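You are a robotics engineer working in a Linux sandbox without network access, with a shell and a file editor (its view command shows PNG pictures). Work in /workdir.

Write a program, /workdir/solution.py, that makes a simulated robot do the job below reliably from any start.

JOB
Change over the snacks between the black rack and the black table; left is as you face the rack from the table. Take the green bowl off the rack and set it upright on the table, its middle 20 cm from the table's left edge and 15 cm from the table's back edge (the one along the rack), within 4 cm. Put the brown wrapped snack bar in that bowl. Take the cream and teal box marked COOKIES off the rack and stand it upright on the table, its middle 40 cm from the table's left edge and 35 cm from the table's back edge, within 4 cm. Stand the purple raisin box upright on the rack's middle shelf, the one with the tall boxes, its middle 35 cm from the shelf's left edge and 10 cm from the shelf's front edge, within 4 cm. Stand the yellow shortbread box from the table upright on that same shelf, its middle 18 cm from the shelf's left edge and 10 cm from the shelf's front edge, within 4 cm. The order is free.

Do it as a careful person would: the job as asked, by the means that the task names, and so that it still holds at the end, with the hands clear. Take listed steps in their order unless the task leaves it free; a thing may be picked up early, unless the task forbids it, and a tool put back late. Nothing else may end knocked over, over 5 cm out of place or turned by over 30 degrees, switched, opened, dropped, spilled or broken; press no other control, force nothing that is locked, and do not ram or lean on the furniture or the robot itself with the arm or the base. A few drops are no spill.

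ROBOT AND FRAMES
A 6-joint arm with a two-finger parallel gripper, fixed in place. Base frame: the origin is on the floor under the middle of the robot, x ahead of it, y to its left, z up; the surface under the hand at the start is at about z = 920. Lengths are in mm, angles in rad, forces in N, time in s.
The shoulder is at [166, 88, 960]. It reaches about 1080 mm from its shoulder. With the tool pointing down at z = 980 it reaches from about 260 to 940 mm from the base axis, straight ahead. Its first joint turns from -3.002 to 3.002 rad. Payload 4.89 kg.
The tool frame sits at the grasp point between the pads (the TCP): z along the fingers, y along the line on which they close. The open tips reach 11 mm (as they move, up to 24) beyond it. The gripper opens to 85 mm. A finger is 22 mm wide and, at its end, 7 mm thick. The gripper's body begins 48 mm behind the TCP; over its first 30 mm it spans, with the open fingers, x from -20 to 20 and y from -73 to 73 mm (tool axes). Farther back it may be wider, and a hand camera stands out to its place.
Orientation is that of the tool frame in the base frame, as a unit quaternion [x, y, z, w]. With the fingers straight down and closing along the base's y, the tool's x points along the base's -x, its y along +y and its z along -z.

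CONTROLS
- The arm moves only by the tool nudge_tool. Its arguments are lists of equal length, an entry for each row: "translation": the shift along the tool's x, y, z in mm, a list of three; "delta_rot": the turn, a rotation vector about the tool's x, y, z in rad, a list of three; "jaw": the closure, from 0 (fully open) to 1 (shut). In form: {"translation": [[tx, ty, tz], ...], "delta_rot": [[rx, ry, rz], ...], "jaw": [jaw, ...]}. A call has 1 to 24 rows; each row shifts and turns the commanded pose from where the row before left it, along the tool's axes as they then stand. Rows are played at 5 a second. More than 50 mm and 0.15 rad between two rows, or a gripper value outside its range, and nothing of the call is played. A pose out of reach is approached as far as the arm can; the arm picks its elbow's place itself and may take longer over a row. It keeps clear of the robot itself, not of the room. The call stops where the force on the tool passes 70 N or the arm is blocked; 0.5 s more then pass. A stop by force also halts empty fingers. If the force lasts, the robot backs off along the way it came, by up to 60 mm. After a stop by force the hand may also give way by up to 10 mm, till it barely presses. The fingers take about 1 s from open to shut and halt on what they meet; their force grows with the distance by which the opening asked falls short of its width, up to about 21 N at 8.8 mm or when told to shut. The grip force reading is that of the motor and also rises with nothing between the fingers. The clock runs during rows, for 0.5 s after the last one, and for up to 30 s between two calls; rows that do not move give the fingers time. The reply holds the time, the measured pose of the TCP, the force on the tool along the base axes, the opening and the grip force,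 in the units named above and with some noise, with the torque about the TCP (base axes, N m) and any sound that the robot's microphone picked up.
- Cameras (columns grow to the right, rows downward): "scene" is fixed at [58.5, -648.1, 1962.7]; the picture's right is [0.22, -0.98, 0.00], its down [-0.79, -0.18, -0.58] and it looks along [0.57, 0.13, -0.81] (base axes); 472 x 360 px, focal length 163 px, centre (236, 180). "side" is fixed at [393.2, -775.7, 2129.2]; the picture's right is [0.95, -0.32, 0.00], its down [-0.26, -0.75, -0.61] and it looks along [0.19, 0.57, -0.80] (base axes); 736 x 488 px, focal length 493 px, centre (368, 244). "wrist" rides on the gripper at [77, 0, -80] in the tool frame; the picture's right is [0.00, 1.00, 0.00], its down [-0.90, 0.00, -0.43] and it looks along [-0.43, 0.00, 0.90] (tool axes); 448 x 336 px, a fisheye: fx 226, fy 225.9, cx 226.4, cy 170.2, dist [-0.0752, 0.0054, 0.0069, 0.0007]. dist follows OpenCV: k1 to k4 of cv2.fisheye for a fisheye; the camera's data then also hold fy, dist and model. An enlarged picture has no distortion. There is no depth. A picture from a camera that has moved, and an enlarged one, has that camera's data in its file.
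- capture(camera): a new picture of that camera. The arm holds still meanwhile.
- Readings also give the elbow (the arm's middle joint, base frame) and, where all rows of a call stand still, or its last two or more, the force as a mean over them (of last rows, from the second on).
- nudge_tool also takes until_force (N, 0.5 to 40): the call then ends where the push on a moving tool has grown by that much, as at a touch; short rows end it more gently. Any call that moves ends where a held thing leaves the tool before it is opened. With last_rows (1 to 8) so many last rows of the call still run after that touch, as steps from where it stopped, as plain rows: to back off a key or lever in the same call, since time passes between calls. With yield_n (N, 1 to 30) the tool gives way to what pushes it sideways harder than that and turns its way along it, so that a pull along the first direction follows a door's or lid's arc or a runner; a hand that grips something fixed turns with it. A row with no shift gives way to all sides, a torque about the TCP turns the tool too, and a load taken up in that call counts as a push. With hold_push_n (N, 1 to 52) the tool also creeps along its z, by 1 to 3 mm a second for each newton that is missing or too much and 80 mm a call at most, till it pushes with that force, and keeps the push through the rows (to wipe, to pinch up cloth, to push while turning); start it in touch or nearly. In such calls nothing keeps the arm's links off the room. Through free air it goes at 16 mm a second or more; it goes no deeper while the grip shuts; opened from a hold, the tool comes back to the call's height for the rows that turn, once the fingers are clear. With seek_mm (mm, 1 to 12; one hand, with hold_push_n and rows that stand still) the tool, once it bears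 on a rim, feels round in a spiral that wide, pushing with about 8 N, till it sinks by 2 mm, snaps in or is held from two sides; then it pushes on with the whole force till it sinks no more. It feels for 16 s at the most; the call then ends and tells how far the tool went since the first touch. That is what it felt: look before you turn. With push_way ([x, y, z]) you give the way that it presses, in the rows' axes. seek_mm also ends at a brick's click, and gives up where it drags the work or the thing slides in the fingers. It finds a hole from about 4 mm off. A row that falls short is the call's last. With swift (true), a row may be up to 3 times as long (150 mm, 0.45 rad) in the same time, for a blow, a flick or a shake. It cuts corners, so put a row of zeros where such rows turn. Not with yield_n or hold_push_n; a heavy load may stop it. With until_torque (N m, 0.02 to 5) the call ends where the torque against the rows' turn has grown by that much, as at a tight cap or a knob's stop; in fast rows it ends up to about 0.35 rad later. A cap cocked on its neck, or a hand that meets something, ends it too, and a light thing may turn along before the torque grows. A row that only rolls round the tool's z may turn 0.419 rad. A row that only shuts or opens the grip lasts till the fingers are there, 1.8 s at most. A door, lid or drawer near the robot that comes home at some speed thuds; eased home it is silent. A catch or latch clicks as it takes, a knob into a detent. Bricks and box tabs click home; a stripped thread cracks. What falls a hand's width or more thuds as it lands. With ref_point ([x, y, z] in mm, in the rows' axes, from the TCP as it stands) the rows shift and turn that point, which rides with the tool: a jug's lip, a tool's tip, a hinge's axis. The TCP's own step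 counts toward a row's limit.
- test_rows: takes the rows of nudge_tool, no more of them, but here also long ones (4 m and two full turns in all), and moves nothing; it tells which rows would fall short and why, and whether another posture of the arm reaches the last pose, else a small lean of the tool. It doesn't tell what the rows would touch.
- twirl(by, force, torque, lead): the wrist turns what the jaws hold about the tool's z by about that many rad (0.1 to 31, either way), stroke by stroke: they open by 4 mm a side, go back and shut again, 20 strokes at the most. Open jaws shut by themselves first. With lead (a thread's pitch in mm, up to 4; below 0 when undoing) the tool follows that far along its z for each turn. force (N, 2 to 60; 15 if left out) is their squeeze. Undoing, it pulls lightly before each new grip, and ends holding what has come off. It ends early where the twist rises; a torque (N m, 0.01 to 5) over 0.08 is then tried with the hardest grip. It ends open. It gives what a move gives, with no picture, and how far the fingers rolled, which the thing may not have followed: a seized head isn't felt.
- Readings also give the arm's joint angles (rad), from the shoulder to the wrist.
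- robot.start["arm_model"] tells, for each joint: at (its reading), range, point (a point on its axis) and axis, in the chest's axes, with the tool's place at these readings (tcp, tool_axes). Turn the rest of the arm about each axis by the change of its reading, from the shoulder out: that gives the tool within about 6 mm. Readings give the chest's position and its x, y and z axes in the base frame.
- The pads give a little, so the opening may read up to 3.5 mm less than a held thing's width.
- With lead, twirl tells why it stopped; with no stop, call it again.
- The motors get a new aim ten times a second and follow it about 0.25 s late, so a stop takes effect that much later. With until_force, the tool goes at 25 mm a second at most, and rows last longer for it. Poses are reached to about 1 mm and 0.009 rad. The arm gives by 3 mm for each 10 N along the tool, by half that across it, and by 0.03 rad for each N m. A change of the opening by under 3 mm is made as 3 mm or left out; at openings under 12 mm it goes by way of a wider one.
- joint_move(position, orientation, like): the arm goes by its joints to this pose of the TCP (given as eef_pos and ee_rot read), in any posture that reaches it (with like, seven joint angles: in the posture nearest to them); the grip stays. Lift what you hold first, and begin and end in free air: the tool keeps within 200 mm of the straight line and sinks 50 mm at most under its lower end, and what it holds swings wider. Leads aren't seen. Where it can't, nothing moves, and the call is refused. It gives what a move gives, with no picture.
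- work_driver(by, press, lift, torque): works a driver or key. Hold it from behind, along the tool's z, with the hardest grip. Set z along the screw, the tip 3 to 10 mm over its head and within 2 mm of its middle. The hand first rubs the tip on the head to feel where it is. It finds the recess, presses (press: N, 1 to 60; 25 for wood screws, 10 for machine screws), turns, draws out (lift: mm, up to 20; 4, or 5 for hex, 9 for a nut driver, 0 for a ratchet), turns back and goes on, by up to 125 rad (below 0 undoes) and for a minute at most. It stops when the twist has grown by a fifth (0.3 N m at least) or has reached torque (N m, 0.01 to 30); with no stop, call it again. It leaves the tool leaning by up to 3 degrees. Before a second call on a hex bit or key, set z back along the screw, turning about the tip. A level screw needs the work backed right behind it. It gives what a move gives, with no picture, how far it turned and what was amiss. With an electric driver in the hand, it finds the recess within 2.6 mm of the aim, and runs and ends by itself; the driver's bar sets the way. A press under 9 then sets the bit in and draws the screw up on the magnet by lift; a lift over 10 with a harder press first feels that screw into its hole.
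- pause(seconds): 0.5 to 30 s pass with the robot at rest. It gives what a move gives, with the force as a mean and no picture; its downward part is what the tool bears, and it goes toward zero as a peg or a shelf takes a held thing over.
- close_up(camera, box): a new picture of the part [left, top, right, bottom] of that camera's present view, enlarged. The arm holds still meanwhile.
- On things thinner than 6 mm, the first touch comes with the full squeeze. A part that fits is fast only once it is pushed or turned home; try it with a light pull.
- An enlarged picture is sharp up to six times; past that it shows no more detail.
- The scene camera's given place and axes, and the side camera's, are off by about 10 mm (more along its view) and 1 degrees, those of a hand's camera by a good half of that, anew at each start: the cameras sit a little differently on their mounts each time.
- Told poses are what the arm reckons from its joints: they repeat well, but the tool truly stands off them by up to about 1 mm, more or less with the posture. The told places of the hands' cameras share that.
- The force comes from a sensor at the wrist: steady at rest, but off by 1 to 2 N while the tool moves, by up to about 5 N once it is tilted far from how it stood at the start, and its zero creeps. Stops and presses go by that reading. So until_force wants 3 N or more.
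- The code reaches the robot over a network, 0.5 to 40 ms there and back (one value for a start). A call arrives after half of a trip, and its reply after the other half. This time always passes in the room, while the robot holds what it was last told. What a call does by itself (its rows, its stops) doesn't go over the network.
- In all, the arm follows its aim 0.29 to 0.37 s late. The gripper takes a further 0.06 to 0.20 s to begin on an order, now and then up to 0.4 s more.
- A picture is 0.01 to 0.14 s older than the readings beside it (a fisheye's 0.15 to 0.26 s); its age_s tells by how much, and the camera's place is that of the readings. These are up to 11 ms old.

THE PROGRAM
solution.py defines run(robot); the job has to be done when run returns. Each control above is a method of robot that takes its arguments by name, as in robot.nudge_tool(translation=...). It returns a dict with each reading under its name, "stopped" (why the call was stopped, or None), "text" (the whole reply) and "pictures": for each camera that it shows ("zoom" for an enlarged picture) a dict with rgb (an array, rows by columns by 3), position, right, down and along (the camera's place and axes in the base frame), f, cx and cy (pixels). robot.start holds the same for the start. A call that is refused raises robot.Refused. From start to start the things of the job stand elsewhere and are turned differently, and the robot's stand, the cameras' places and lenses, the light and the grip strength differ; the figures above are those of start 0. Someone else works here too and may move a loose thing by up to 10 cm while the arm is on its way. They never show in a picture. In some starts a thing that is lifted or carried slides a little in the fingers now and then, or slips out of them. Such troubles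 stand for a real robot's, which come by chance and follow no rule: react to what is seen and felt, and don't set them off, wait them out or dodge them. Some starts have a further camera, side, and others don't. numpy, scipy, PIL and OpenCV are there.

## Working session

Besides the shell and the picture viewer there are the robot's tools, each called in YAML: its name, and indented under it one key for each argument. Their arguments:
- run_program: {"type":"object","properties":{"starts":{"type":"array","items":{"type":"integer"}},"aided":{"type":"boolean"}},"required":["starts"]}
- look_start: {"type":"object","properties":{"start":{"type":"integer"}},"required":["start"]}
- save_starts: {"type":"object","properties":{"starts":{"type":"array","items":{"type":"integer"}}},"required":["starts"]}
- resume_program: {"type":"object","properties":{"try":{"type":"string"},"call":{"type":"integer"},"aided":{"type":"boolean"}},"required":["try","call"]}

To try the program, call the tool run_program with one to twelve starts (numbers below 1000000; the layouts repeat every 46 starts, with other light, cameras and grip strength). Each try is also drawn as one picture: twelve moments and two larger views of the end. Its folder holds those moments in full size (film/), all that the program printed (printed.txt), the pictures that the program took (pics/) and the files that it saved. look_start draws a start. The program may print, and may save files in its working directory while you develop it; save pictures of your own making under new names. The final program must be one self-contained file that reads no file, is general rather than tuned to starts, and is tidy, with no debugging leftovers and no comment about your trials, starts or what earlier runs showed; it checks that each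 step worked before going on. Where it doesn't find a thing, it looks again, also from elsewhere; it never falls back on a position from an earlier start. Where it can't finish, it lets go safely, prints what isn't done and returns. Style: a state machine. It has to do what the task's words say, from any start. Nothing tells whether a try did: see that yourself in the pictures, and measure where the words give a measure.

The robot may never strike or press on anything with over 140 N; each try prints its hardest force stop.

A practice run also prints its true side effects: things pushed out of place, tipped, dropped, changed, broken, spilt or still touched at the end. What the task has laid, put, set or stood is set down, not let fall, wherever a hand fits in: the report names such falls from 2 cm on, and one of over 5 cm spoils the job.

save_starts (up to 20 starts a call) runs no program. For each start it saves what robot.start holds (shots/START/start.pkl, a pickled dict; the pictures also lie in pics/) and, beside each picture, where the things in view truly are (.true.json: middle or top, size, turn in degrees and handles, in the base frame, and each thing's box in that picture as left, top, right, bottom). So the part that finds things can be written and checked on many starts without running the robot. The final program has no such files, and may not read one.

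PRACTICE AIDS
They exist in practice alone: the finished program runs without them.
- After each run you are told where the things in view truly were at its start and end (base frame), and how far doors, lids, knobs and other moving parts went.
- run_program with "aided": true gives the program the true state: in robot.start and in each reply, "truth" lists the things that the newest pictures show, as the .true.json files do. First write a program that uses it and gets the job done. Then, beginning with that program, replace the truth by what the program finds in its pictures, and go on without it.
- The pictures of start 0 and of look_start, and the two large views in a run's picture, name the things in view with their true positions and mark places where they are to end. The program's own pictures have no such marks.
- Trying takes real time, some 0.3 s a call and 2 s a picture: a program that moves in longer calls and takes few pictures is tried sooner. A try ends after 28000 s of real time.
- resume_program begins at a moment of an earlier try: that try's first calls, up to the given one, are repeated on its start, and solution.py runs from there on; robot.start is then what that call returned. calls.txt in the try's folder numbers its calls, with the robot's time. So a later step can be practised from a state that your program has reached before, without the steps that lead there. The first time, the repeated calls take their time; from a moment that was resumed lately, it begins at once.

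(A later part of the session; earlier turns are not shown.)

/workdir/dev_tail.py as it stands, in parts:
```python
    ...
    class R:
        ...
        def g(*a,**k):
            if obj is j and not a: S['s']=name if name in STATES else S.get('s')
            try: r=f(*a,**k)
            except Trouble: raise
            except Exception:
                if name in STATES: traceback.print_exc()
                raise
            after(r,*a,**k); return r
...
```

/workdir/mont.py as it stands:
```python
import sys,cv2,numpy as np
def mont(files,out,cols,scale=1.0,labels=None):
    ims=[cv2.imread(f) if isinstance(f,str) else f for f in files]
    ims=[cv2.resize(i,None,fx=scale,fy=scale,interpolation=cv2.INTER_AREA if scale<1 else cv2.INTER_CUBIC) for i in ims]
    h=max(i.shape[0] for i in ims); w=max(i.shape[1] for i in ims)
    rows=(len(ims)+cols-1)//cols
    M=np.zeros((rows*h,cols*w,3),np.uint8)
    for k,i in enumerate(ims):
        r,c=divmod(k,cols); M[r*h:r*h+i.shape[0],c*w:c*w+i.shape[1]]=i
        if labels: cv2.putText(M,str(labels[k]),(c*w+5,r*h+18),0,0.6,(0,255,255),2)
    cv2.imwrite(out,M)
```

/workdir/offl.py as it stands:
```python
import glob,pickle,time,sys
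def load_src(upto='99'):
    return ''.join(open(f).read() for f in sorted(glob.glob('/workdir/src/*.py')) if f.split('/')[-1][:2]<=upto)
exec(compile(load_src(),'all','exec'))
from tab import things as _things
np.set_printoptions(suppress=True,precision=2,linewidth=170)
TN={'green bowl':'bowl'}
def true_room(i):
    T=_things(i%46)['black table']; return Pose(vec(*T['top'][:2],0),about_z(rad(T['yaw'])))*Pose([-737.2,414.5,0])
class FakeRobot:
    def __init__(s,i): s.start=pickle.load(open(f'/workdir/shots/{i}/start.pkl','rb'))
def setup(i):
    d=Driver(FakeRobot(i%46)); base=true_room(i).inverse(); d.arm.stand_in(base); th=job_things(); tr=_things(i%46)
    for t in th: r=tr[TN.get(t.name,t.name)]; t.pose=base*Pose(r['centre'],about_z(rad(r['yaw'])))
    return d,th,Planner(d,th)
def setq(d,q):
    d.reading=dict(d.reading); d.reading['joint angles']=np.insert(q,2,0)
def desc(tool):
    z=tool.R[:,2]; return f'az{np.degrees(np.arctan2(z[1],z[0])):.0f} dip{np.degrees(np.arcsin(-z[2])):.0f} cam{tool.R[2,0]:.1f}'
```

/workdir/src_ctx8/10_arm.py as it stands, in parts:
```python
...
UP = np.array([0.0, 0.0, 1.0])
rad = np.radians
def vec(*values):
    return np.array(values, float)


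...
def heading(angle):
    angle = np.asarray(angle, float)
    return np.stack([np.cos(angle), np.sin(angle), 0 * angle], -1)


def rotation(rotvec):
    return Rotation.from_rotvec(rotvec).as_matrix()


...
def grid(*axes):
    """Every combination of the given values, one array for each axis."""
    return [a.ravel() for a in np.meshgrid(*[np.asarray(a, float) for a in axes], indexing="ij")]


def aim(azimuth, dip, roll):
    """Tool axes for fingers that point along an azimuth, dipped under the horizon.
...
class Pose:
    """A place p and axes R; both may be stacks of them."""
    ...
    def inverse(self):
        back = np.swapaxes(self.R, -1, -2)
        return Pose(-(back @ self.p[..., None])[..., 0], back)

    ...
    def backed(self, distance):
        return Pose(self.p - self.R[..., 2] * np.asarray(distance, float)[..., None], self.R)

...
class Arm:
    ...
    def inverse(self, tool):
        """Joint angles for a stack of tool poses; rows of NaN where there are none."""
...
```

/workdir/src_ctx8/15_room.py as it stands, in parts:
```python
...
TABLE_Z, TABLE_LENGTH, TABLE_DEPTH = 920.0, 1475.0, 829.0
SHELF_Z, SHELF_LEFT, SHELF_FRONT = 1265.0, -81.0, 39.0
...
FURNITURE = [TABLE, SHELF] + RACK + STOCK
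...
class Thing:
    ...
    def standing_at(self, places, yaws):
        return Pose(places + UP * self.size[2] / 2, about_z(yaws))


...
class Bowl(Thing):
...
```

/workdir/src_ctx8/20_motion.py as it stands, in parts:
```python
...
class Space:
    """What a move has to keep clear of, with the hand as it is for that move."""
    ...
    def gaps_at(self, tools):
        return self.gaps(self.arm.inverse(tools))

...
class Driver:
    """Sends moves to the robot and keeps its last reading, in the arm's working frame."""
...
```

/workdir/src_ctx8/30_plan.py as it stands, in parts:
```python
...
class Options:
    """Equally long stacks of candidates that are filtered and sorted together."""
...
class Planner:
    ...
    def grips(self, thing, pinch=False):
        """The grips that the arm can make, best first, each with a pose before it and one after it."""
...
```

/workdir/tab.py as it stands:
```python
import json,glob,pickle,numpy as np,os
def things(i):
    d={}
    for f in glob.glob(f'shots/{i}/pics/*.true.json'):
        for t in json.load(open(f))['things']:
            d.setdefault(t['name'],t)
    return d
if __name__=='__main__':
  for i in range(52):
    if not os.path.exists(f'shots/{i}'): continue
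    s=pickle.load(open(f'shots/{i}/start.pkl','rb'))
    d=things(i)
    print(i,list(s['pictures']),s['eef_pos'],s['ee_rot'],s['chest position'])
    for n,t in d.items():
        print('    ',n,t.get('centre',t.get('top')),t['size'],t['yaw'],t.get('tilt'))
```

```bash
cd /workdir && cat src/42_fit.py src/44_find.py src/46_sight.py; cat sl.py
```

```text
# ----------------------------------------------------------------------------
# Fitting shapes to pictures
# ----------------------------------------------------------------------------
class Shape:
    """The edges of a convex body as points, each with its direction and the normals of its two faces."""

    def __init__(self, corners, spacing):
        hull, rows = ConvexHull(corners), []
        for face, others in enumerate(hull.neighbors):
            for k, other in enumerate(others):
                normals = hull.equations[[face, other], :3]
                if face < other and normals[0] @ normals[1] < 0.999:
                    a, b = corners[np.delete(hull.simplices[face], k)]
                    count = max(round(np.linalg.norm(b - a) / spacing), 1)
                    rows += [(a + (b - a) * (i + 0.5) / count, unit(b - a), *normals) for i in range(count)]
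        self.points, self.along, self.first, self.second = np.array(rows).transpose(1, 0, 2)
        self.crease = (self.first * self.second).sum(1) < 0.3

    def seen_from(self, eye, pose):
        """The edges of the posed body (or a stack of them) as an eye sees them.

        out is the way across an edge that shows as a turn of 1 rad; rim marks the silhouette.
        """
        sight = self.points - pose.inverse().apply(eye[None])
        first, second = (sight * self.first).sum(-1) < 0, (sight * self.second).sum(-1) < 0
        out = unit(np.cross(self.along, sight)) * np.linalg.norm(sight, axis=-1, keepdims=True)
        out *= np.sign((out * (self.first + self.second)).sum(-1, keepdims=True))
        turned = Pose(0 * pose.p, pose.R)
        return Options(points=pose.apply(self.points), out=turned.apply(out), rim=first ^ second,
                       along=turned.apply(self.along), seen=(first ^ second) | (first & second & self.crease))


def edge_profiles(view, edges, reach, likeness):
    """For each edge point and each offset across it, in pixels, how much the picture looks like that edge."""
    offsets = np.arange(-reach - 6, reach + 7) / view.focal[0]
    across = edges.points[:, None] + offsets[:, None] * edges.out[:, None]
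    length = edges.along * np.maximum(np.linalg.norm(edges.out, axis=1, keepdims=True) / view.focal[0], 1)
    pixels = view.project(across + np.multiply.outer([-4, -2, 0, 2, 4], length)[:, :, None])
    step = np.linalg.norm(np.gradient(pick(view.tones, pixels).mean(0), axis=1), axis=-1)
    profile = step / (step + 0.035)
    if likeness is not None:
        like = uniform_filter1d(pick(likeness, pixels[2]), 5, axis=1)
        profile += 0.7 * edges.rim[:, None] * np.maximum(np.roll(like, 3, 1) - np.roll(like, -3, 1), -0.3)
    return np.where(pick(view.free, pixels[2]) > 0.99, profile, 0.3)[:, 6:-6]


def settle(shape, pose, views, blocks, moves, pivot, spans, likeness=None):
    """Moves a body until its edges lie on those in the pictures; gives its pose, the fit and the points seen.

    moves are the ways in which it is free, each a shift and a turn about the pivot, to be taken by up to each span.
    """
    steps = np.stack(grid(*[np.linspace(-1, 1, 13 if len(moves) > 2 else 25)] * len(moves)), 1)
    fit, count = 0.0, 0
    for span in spans:
        total, count = np.zeros(len(steps)), 0
        for view in views:
            edges = shape.seen_from(view.camera.p, pose)
            edges = edges[edges.seen & view.shows(edges.points, blocks)]
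            if len(edges.points) < 6:
                continue
            shifts = moves[:, None, :3] + np.cross(moves[:, None, 3:], edges.points - pivot)
            gains = span * view.focal[0] * (shifts * edges.out).sum(-1) / (edges.out ** 2).sum(-1)
            reach = int(min(np.abs(gains).sum(0).max(), 70)) + 2
            profiles = edge_profiles(view, edges, reach, likeness and likeness(view))
            slack = int(np.median(np.abs(gains).max(0)) / 12) * 2 + 1
            profiles = (profiles + maximum_filter1d(profiles, slack, axis=1)) / 2
            rows = np.broadcast_to(np.arange(len(profiles)), (len(steps), len(profiles)))
            total += pick(profiles.astype(np.float32), np.stack([steps @ gains + reach, rows], -1)).sum(1)
            count += len(profiles)
        if count == 0:
            break
        best = np.argmax(total / count - 0.002 * (steps ** 2).sum(1))
        move, fit = span * steps[best] @ moves, total[best] / count
        pose = Pose(pivot + move[:3], rotation(move[3:])) * pose.shifted(-pivot)
        pivot = pivot + move[:3]
    return pose, fit, count


def level_moves(radius):
    """The ways in which a body is free on a level top: the turn moves points at that radius as far as a shift."""
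    return np.array([[1, 0, 0, 0, 0, 0], [0, 1, 0, 0, 0, 0], [0, 0, 0, 0, 0, 1 / radius]], float)


# ----------------------------------------------------------------------------
# Finding the things
# ----------------------------------------------------------------------------
TOPS = {TABLE_Z: ((25, 900), (-TABLE_DEPTH + 25, -15)), SHELF_Z: ((-40, 620), (SHELF_FRONT + 10, 450))}
SCREENS = [SHELF] + RACK[1:2] + RACK[3:]


def places_on(top, spacing):
    x, y = grid(*[np.arange(*limits, spacing) for limits in TOPS[top]])
    return np.stack([x, y, 0 * x + top], 1)


def places_near(point, radius):
    places = places_on(top_under(point), 12)
    return places[np.linalg.norm((places - point)[:, :2], axis=1) < radius]


def top_tones(view, top):
    """The tones of the table's or the shelf's top in a view."""
    places = places_on(top, 18)
    return pick(view.tones, view.project(places[view.shows(places, SCREENS)]))


def unlike_best(poses, score, yaws=None):
    """The four poses that score best, leaving out those that are much like a better one."""
    found, yaws = [], 0 * score if yaws is None else yaws
    for _ in range(4):
        best = np.argmax(score)
        found.append(poses[best])
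        apart = np.linalg.norm(poses.p - poses.p[best], axis=1) + 70 * np.abs(wrap(yaws - yaws[best], np.pi))
        score = np.where(apart < 30, -9, score)
    return found


class Finder:
    """Finds one thing by its colours and its shape."""

    def __init__(self, thing, cast):
        self.thing, self.cast, self.maps = thing, cast, {}
        self.fine, self.rough = Shape(thing.corners(), 7), Shape(thing.corners(), 35)
        self.inside = np.stack(grid(*np.outer(thing.size, [-0.36, -0.12, 0.12, 0.36])), 1)
        self.inside = self.inside[::3] * ([0.75, 0.75, 1] if isinstance(thing, Bowl) else 1)

    def colours(self, view, top):
        """Two maps of a view: where it has the thing's own hues, and where it looks like the thing at all."""
        if (view, top) not in self.maps:
            tones = view.tones - self.cast
            chroma = tones[..., ::2] - tones[..., 1:2]
            white, slack = view.burnt.min(-1), 0.03 + 0.2 * isinstance(self.thing, Box) * view.burnt.max(-1)
            hued = 0.15 * self.thing.pale * white
            for hue in self.thing.hues:
                along, across = chroma @ unit(hue), chroma @ unit(hue[::-1] * [1, -1])
                strength = np.clip(along / np.linalg.norm(hue) * 3.3 - 0.5, 0, 1)
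                hued = np.maximum(hued, strength * np.exp(-(across / (slack + 0.22 * np.abs(along))) ** 2))
            ground = top_tones(view, top)
            level = np.median(ground if len(ground) > 40 else view.tones[view.free > 0])
            pale = np.clip((view.tones.mean(-1) - level - 0.12) / 0.35, 0, 1)
            pale *= np.maximum(np.exp(-(np.linalg.norm(chroma - [0, -0.03], axis=-1) / 0.19) ** 4), white)
            self.maps[view, top] = np.dstack([hued, np.maximum(hued, self.thing.pale * pale)]).astype(np.float32)
        return self.maps[view, top]

    def coverage(self, points, views, top, blocks, wanted=None):
        """The two colour maps, averaged over the last axis of the points where views show them, and how much that is."""
        total, weight = np.zeros((*points(views[0]).shape[:-2], 2)), 0
        for view in views:
            shown = view.shows(points(view), blocks) & (True if wanted is None else wanted(view))
            values = pick(self.colours(view, top), view.project(points(view)))
            total, weight = total + (values * shown[..., None]).mean(-2), weight + shown.mean(-1)
        return total / (weight[..., None] + 0.05), weight

    def silhouette(self, poses, views, top, blocks):
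        """How well poses part the thing's colours from the rest; and the share of its own hues within."""
        inside = poses.apply(self.inside)
        within, weight = self.coverage(lambda view: inside, views, top, blocks)
        edges = {view: self.rough.seen_from(view.camera.p, poses) for view in views}
        rings = {view: e.points + 12 * unit(e.out) for view, e in edges.items()}
        around, _ = self.coverage(rings.get, views, top, blocks, lambda view: edges[view].rim)
        return (within[..., 1] - 0.6 * around[..., 1]) * np.minimum(weight / 0.6, 1), within[..., 0]

    def guesses(self, places, attitude, views, blocks):
        """A few unlike poses over the places that the colours speak for."""
        top, height = places[0, 2], np.abs(attitude[2]) @ self.thing.size
        columns = places[:, None] + np.outer([0.15, 0.4, 0.65, 0.9], UP * height)
        within, weight = self.coverage(lambda view: columns, views, top, blocks)
        ring = places[:, None] + heading(rad(np.arange(0, 360, 60))) * 0.8 * self.thing.size.max()
        score = within[:, 1] + 0.3 * within[:, 0] - 0.5 * self.coverage(lambda view: ring, views, top, blocks)[0][:, 1]
        places = places[np.argsort(-score * np.minimum(weight, 1))[:220]]
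        index, yaw = grid(range(len(places)), [0] if isinstance(self.thing, Bowl) else rad(np.arange(0, 180, 15)))
        poses = Pose(places[index.astype(int)] + UP * height / 2, about_z(yaw) @ attitude)
        score, hued = self.silhouette(poses, views, top, blocks)
        return unlike_best(poses, score + np.minimum(hued, 0.12), yaw)

    def likeness(self, top):
        return lambda view: self.colours(view, top)[..., 1].copy()

    def fit_edges(self, pose, views, blocks, spans=(18, 7, 2.5), colour_blind=False):
        moves = level_moves(self.thing.size[0] / 2)[:2 if isinstance(self.thing, Bowl) else 3]
        likeness = None if colour_blind else self.likeness(top_under(pose.p))
        return settle(self.fine, pose, views, blocks, moves, pose.p, spans, likeness)

    def refine(self, pose, views, blocks):
        """The pose with its edges fitted, and its merit: how well edges and colours agree with it."""
        pose, fit, count = self.fit_edges(pose, views, blocks)
        score, hued = self.silhouette(pose, views, top_under(pose.p), blocks)
        return pose, (fit + score) * np.interp(count, [0, 60], [0.6, 1]) - 3 * max(0.08 - hued, 0)


class Eyes:
    """Keeps the hand camera's views, and reads the furniture and the things from them."""
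    TABLE_TOP = Shape(np.stack(grid((0, TABLE_LENGTH), (-TABLE_DEPTH, 0), (TABLE_Z - 1, TABLE_Z)), 1), 14)
    VIEWS_TO_TUNE = 16
    LEAST_MERIT, SURE_MERIT = 1.1, 1.38

    def __init__(self, driver, things):
        self.driver, self.arm, self.things = driver, driver.arm, things
        pictures = driver.reading["pictures"]
        self.overview, self.first_views = View(pictures["scene"]), [View(pictures["wrist"], driver.opening)]
        self.last_views, self.mount, self.cast, self.tuned_with = [], np.zeros(6), None, 0

    def capture(self, opening=None):
        self.driver.rest()
        view = View(self.driver.robot.capture(camera="wrist")["pictures"]["wrist"], opening)
        view.camera = self.arm.base * view.told * mount_error(self.mount)
        return view

    def snap(self):
        """A view of the room, which is kept."""
        view = self.capture(self.driver.opening)
        self.last_views = self.last_views[-3:] + [view]
        if len(self.first_views) < self.VIEWS_TO_TUNE:
            self.first_views.append(view)
        return view

    def stand_in(self, base):
        self.arm.stand_in(base)
        for view in self.first_views + self.last_views:
            view.camera = base * view.told * mount_error(self.mount)

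    def find_room(self):
        """Finds the table with no knowledge of where it is; tells whether that worked."""
        self.stand_in(Pose(np.zeros(3)))
        self.stand_in(find_table([self.overview] + self.first_views))
        return self.fit_table() > 0.68

    def fit_table(self):
        """Puts the table's edges on those in the pictures; tells how well they fit."""
        fits = [settle(self.TABLE_TOP, Pose(np.zeros(3)), self.first_views, [SHELF] + RACK[1:] + STOCK[3:],
                       level_moves(700), vec(300, -400, TABLE_Z), spans, lambda view: 1 - np.clip(view.greenness * 10, 0, 1))
                for spans in ((50, 18, 7, 3), (16, 6, 3))]
        error, fit, _ = max(fits, key=lambda fit: fit[1])
        self.stand_in(error.inverse() * self.arm.base)
        return fit

    def tune(self):
        """Works out the camera's mount, the table's place and the colour cast; tells whether all agree."""
        self.mount, self.tuned_with = calibrate(self.first_views, self.mount), len(self.first_views)
        self.stand_in(self.arm.base)
        tones = np.concatenate([top_tones(view, TABLE_Z) for view in self.first_views])
        self.cast = np.median(tones - tones[:, 1:2], 0)
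        return self.fit_table() > 0.76

    def neighbours(self, thing):
        """The blocks of the other standing things whose places are known."""
        return [other.block() for other in self.things
                if other is not thing and other.pose is not None and not other.doubt and not isinstance(other, Bar)]

    def search(self, thing, views, places):
        """The pose over the places that suits the thing best, or None; and whether that is beyond doubt."""
        if self.tuned_with < len(self.first_views):
            self.tune()
        finder, neighbours = Finder(thing, self.cast), self.neighbours(thing)
        best, merit = None, self.LEAST_MERIT
        for attitude in thing.attitudes:
            poses = finder.guesses(places, attitude, views, SCREENS + neighbours)
            if thing.pose is not None and abs(thing.pose.R[2] @ attitude[2]) > 0.8:
                poses.append(thing.resting(thing.pose))
            for pose in poses:
                pose, worth = finder.refine(pose, views, SCREENS + neighbours)
                if worth > merit and least_gap(pose.apply(finder.inside)[None], 0, neighbours + STOCK)[0] > -4:
                    best, merit = pose, worth
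            if merit > self.SURE_MERIT and best.tilt < 0.2 and not thing.fallen:
                break
        return best, merit > self.SURE_MERIT

    def follow(self, thing, view, held=()):
        """The thing's pose if a close view bears it out, else one near it that fits the view, else None."""
        finder, blocks = Finder(thing, self.cast), SCREENS + self.neighbours(thing) + list(held)
        own = max(finder.fit_edges(thing.pose, [view], blocks, (5, 2), blind)[1] + 0.22 * blind for blind in (False, True))
        places = places_near(thing.pose.p, 115)
        shifted = Pose(places + UP * (thing.pose.p[2] - thing.top), np.tile(thing.pose.R, (len(places), 1, 1)))
        rivals = unlike_best(shifted, finder.silhouette(shifted, [view], thing.top, blocks)[0])
        rivals = [finder.fit_edges(pose, [view], blocks) for pose in rivals]
        rivals = [(pose, fit) for pose, fit, count in rivals if count > 20 and thing.strayed(pose) > 16]
        rival, fit = max(rivals + [(None, 0.95)], key=lambda rival: rival[1])
        return thing.pose if own > max(0.85, fit - 0.18) else rival

    def in_hand(self, box, gripped, hold):
        """The hold on a box that may have slid and swung down between the pads: given are the first and the last known."""
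        view, tool, likeness = self.capture(), self.driver.tool, Finder(box, self.cast).likeness(TABLE_Z)
        shape, palm = Shape(box.corners() * [1, 1 - 3 / box.width, 1], 7), Block(tool * Pose([0, 0, -100]), [60, 150, 100])
        pose, moves = tool * gripped, np.kron(np.diag([1, 1 / 110]), tool.R.T)
        axis = tool.R[:, 1] * np.sign(np.cross(pose.p - tool.p, tool.R[:, 1])[2])
        guesses = [(Pose(tool.p - UP * drop, rotation(axis * swing)) * pose.shifted(-tool.p), 14, 0.0)
                   for swing, drop in zip(*grid(rad(np.arange(0, 66, 13)), [0, 18, 36, 54]))]
        best, merit = hold, 0.6
        for guess, first_span, bonus in [(tool * hold, 4, 0.05)] + guesses:
            for span in (first_span, first_span / 2, 3):
                for free, reach in (([0, 2, 4], span), ([1, 3, 5], 2)):
                    guess, fit, count = settle(shape, guess, [view], [palm], moves[free], tool.p, [reach], likeness)
            worth = fit + bonus - 0.0015 * np.linalg.norm((guess * gripped.inverse()).p - tool.p)
            if (worth > merit and count > 15 and -0.2 < rotvec(guess.R @ pose.R.T) @ axis < 1.3
                    and box.block(guess).distance(tool.backed(-8).p) < 12):
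                best, merit = tool.inverse() * guess, worth
        return best if np.linalg.norm(best.apply(box.corners()) - hold.apply(box.corners()), axis=1).max() > 17 else hold

    def way_up(self, box, views):
        """By its print, 1 if a box is the right way up in its pose, -1 if it is upside down, 0 if the views don't tell."""
        z, x = np.meshgrid(np.linspace(0.44, -0.44, 50), np.linspace(-0.45, 0.45, 60), indexing="ij")
        matches = [(0.0, 0.0)]
        for view in views:
            side = np.sign((view.camera.p - box.pose.p) @ box.pose.R[:, 1])
            face = box.pose.apply(np.stack([-side * x, side / 2 + 0 * x, z], -1) * box.size)
            sight = view.camera.p - face.mean((0, 1))
            if (side * box.pose.R[:, 1] @ sight / (sight @ sight) > 1 / 1300
                    and view.shows(face, SCREENS + self.neighbours(box)).mean() > 0.9):
                seen = cv2.resize(pick(view.tones, view.project(face)).min(-1), (12, 10), interpolation=cv2.INTER_AREA)
                matches.append([max(np.corrcoef(seen.ravel()[::way], face.ravel())[0, 1] for face in box.prints)
                                for way in (1, -1)])
        upright, upside_down = np.max(matches, 0)
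        return np.sign(upright - upside_down) * (max(upright, upside_down) > 0.6 and abs(upright - upside_down) > 0.15)

    def misses(self, thing, views):
        """Whether views that were taken for something else show that the thing has gone from its place."""
        views = [view for view in views if np.linalg.norm(view.camera.p - thing.pose.p) < 600]
        blocks = SCREENS + self.neighbours(thing)
        _, fit, count = Finder(thing, self.cast).fit_edges(thing.pose, views, blocks, (12, 4), colour_blind=True)
        return count > 70 and fit < 0.58

    def finds_in(self, bowl, bar, views):
        """Whether the bowl shows the bar's colours within."""
        inside = bowl.pose.apply(bowl.rings(24, [(10, 25), (24, 25), (38, 28)]))
        return Finder(bar, self.cast).coverage(lambda view: inside, views, bowl.top, SCREENS)[0][0] > 0.15
import sys,pickle
from mont import *
L=pickle.load(open(f'runs/{sys.argv[1]}/log.pkl','rb'))
ids=[i for i in eval(sys.argv[2]) if 0<i<len(L)]
mont([L[i]['pic']['rgb'][...,::-1].copy() for i in ids],sys.argv[3] if len(sys.argv)>3 else 'v/a.png',int(sys.argv[5]) if len(sys.argv)>5 else 5,float(sys.argv[4]) if len(sys.argv)>4 else 0.72,[f"{i} {L[i]['state']}" for i in ids])
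```

```bash
cd /workdir && grep -H "Not done" runs/0[3-5]*/printed.txt | cut -c1-120; echo; grep -H "tilt 90\|tilt 89\|tilt 91" runs/0[3-5]*/notes.txt | grep search | awk -F: '{print $1}' | uniq -c; python sl.py 059_start1021 '[14,15,16,17,30,55,95,98]' v/a.png 1 4
```

```text
runs/032_start158/printed.txt:Not done: raisin box
runs/044_start104/printed.txt:Not done: cookie box, shortbread box, raisin box, snack bar
runs/051_start1023/printed.txt:Not done: cookie box, snack bar
runs/054_start231/printed.txt:Not done: shortbread box
runs/058_start257/printed.txt:Not done: green bowl, cookie box, shortbread box, raisin box, snack bar
runs/059_start1021/printed.txt:Not done: green bowl, snack bar

      2 runs/044_start105/notes.txt
      2 runs/051_start1023/notes.txt
      2 runs/052_start111/notes.txt
      4 runs/055_start247/notes.txt
      3 runs/055_start250/notes.txt
      1 runs/057_start14/notes.txt
      1 runs/057_start23/notes.txt
      1 runs/057_start28/notes.txt
      1 runs/057_start41/notes.txt
      1 runs/057_start5/notes.txt
```

View /workdir/v/a.png

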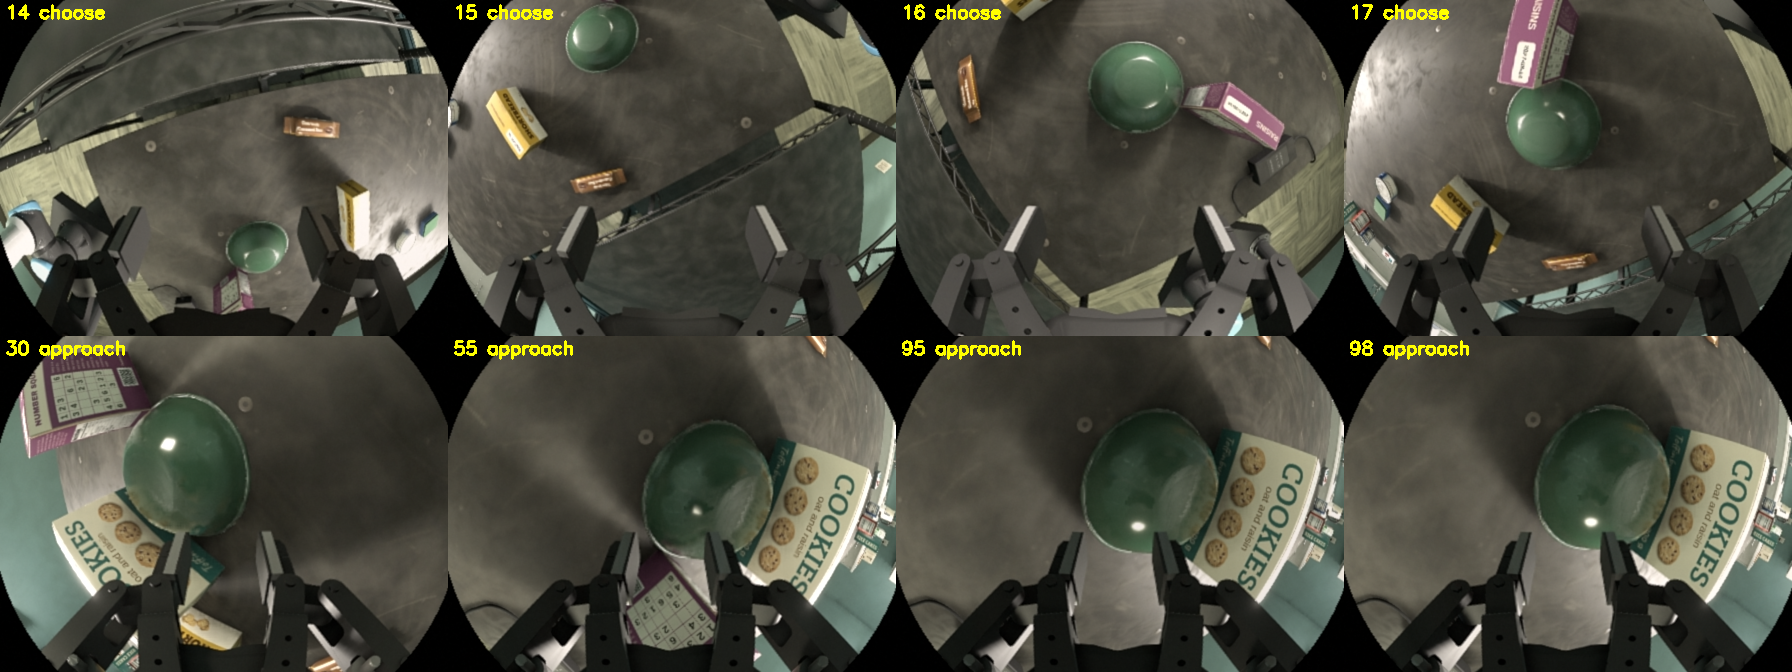

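```bash
cd /workdir && grep -h "follow .* \(\[\|None\)" runs/0[4-5]*/printed.txt | grep -v same | cut -c1-90 | awk '{$1="";$2="";print}' | sort | head -90; python - <<'E'
from offl import *
d=Driver(FakeRobot(0)); print(d.arm.low,d.arm.high)
S={}
for i in range(46):
    d,th,P=setup(i); S.setdefault((*d.arm.pivot[:2].round(-1),round(np.degrees(d.arm.base.yaw))),[]).append(i)
for k in sorted(S): print(k,S[k])
E
```

```text
  cookie box None err None
  cookie box None err None
  cookie box None err None
  cookie box None err None
  cookie box None err None
  cookie box None err [ -1.2 -40.6 -0.7]
  cookie box None err [ 6.1 -40.2 0.9]
  cookie box None err [-0.8 0.9 0.2]
  cookie box None err [-0.9 1.5 0.7]
  cookie box None err [-1.1 2. -0.1]
  cookie box [ 52. -71. 0.] err None
  green bowl None err None
  green bowl None err None
  green bowl None err None
  green bowl None err None
  green bowl None err None
  green bowl None err None
  green bowl None err None
  green bowl None err None
  green bowl None err None
  green bowl None err None
  green bowl [ 55. -64. 0.] err None
  green bowl [ 63. -46. 0.] err None
  green bowl [-4. 77. 0.] err [-74.7 -8.1 0. ]
  green bowl [-67. 33. 0.] err None
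  green bowl [-73. -60. 0.] err None
  green bowl [-73. 17. 0.] err None
  green bowl [-93. 71. 0.] err [-113.9 18.3 0. ]
  green bowl [51. 9. 0.] err [39.7 36.7 0. ]
  green bowl [69. 35. 0.] err None
  green bowl [85. 20. 0.] err [-89.8 -13.6 0. ]
  green bowl [88. 48. 0.] err None
  raisin box [ -5. -28. 0.] err None
  raisin box [ -5. -30. 0.] err None
  raisin box [ -5. -30. 0.] err None
  raisin box [ 4. -17. 0.] err None
  raisin box [ 5. -13. 0.] err None
  shortbread box None err None
  shortbread box [ 56. -61. 0.] err None
  shortbread box [-41. -82. 0.] err None
  shortbread box [-60. -28. 0.] err None
  shortbread box [-88. -42. 0.] err [ 45.1 -84.1 1.6]
  shortbread box [12. 92. 0.] err None
  shortbread box [56. 14. 0.] err [-16.8 54. 8.1]
[-2.97 -1.66  0.03 -1.15 -2.97 -3.05] [2.97 1.95 2.86 4.76 2.97 3.05]
(np.float64(-340.0), np.float64(-510.0), 45) [10]
(np.float64(-340.0), np.float64(-410.0), 45) [5]
(np.float64(-340.0), np.float64(-360.0), 45) [24]
(np.float64(-330.0), np.float64(-440.0), 90) [45]
(np.float64(-330.0), np.float64(-340.0), 90) [35]
(np.float64(-290.0), np.float64(-460.0), 45) [6, 8, 13, 16, 17, 18, 29]
(np.float64(-290.0), np.float64(-410.0), 45) [11, 34, 39]
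(np.float64(-290.0), np.float64(-360.0), 45) [2, 3, 12, 19, 21, 23, 25, 30, 33, 38]
(np.float64(-290.0), np.float64(-310.0), 45) [44]
(np.float64(-290.0), np.float64(-260.0), 45) [9]
(np.float64(-280.0), np.float64(-340.0), 90) [4, 26]
(np.float64(-270.0), np.float64(-500.0), 0) [28, 36]
(np.float64(-240.0), np.float64(-360.0), 45) [0, 43]
(np.float64(-240.0), np.float64(-310.0), 45) [20, 22, 32, 40]
(np.float64(-230.0), np.float64(-440.0), 90) [1]
(np.float64(-220.0), np.float64(-450.0), 0) [41]
(np.float64(-220.0), np.float64(-400.0), 0) [7]
(np.float64(-190.0), np.float64(-460.0), 45) [15, 27, 31, 37]
(np.float64(-190.0), np.float64(-360.0), 45) [14, 42]
```

```bash
cd /workdir && cat > g2.py <<'E'
from offl import *
def bgrips(bowl):
    azimuth, dip, roll = grid(rad(np.arange(0, 360, 5)), rad(np.arange(28, 63, 3.4)), [np.pi / 2, -np.pi / 2])
    wall = UP * (36 - bowl.size[2] / 2) - heading(azimuth) * 62
    tool, square = (Pose(wall, aim(azimuth, slope, roll)).backed(9 + 0 * dip) for slope in (dip, Bowl.WALL_SLOPE))
    tool = bowl.pose * tool
    return Options(tool=tool, way_in=tool.R[..., 2], hold=square.inverse(),cost=0.03 * np.degrees(Bowl.WALL_SLOPE - dip) ** 2)
bowl_grips=bgrips
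import offl
offl.bowl_grips=bgrips
for l in (10,24,35,6,2,9,28,0,20,41,15,14):
    d,th,P=setup(l); b=th[0]; s=f'{l} {d.arm.pivot[:2].round()}'
    for t in th[1:]: t.pose=t.standing_at(vec(700,300,SHELF_Z),0)
    for name,pts in (('front',[(x,-829+22) for x in (22,90,160,230,300,400,500)]),('left',[(22,y) for y in (-760,-300,-220,-140,-80,-22)])):
        s+=' '+name
        for p in pts:
            b.pose=Pose([*p,TABLE_Z+24.5],rotation([np.pi,0,0])); g=P.grips(b)
            s+=' -' if not len(g) else f' {g.cost[0]:.0f}/{np.degrees(np.arcsin(g.tool.R[0,2,2])):.0f}'
    print(s)
E
python g2.py
```

```text
10 [-338. -508.] front 7/59 17/38 22/35 - - - - left 5/59 - - - - -
24 [-338. -358.] front 12/59 - - - - - - left 10/59 - - - - -
35 [-330. -340.] front - - - - - - - left - - - - - -
6 [-287. -458.] front 17/38 24/35 40/28 - - - - left - - - - - -
2 [-287. -358.] front - - - - - - - left - - - - - -
9 [-287. -258.] front - - - - - - - left - - - - - -
28 [-270. -499.] front 0/59 11/45 17/38 29/31 - - - left 11/45 - - - - -
0 [-237. -358.] front - - - - - - - left - - - - - -
20 [-238. -308.] front - - - - - - - left - - - - - -
41 [-220. -450.] front 6/48 - - - - - - left 4/52 - - - - -
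15 [-187. -458.] front - - - - - - - left - - - - - -
14 [-188. -358.] front - - - - - - - left - - - - - -
```

```bash
cd /workdir && cat > g3.py <<'E'
from offl import *
for l in (10,24,35,6,2,9,28,0,20,41,15,14):
    d,th,P=setup(l); s=f'{l} {d.arm.pivot[:2].round()}'
    sp=Space(d.arm,FURNITURE,85.)
    for name,pts,n in (('front',[(x,-829-28) for x in (0,90,160,230,300,400,500)],90),('left',[(-28,y) for y in (-800,-740,-340,-280,-220,-160,-100,-40)],0)):
        s+=' '+name
        for p in pts:
            az,dip,roll=grid(rad(n+np.arange(-80,81,5)),rad([0]),[np.pi/2,-np.pi/2])
            t=Pose(np.tile([*p,TABLE_Z+18],(len(az),1)),aim(az,dip,roll))
            ok=(sp.gaps_at(t)>5)&(sp.gaps_at(t.backed(40+0*az))>7)
            s+=' -' if not ok.any() else f' {np.degrees(az[ok].min())-n:.0f}..{np.degrees(az[ok].max())-n:.0f}'
    print(s)
E
python g3.py
```

```text
10 [-338. -508.] front -5..70 -25..30 -35..5 -45..-10 -40..-20 -70..-35 -70..-65 left - - -70..-65 -65..-60 -55..-55 - - 20..25
24 [-338. -358.] front -45..-15 -50..-25 -60..-35 -55..-40 -50..-50 - - left 65..80 - - - - - - -
35 [-330. -340.] front - - - - - - - left - - - - - - - -
6 [-287. -458.] front -10..70 -25..70 -35..0 -45..-15 -50..-25 -40..-35 -70..-70 left - - -70..-65 -65..-60 -55..-50 - - -
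2 [-287. -358.] front -30..-10 -45..-20 -55..-30 -60..-35 -50..-40 - - left 70..80 - - - - - - -
9 [-287. -258.] front - -60..-45 -65..-50 -60..-55 - - - left 65..65 65..80 - - - - - -
28 [-270. -499.] front -50..70 -75..70 -65..20 -55..0 -50..-15 -40..-30 -70..-70 left 50..80 50..80 -70..-60 -65..-50 -55..-45 - - -
0 [-237. -358.] front -20..70 -40..-15 -50..-20 -55..-30 -55..-35 -50..-50 - left 75..80 - - -65..-65 -55..-55 - - -
20 [-238. -308.] front - -45..-30 -60..-35 -65..-40 -55..-45 - - left 75..80 75..80 - - - - - -
41 [-220. -450.] front 30..70 15..70 0..10 -15..-5 -35..-20 -45..-30 - left - - -70..-55 -65..-45 -55..-40 - - -
15 [-187. -458.] front - - - - - - - left - - -70..-45 -65..-40 -50..-35 -35..-30 - -
14 [-188. -358.] front - - - - - - - left - - - -65..-50 -55..-40 -35..-35 - -
```

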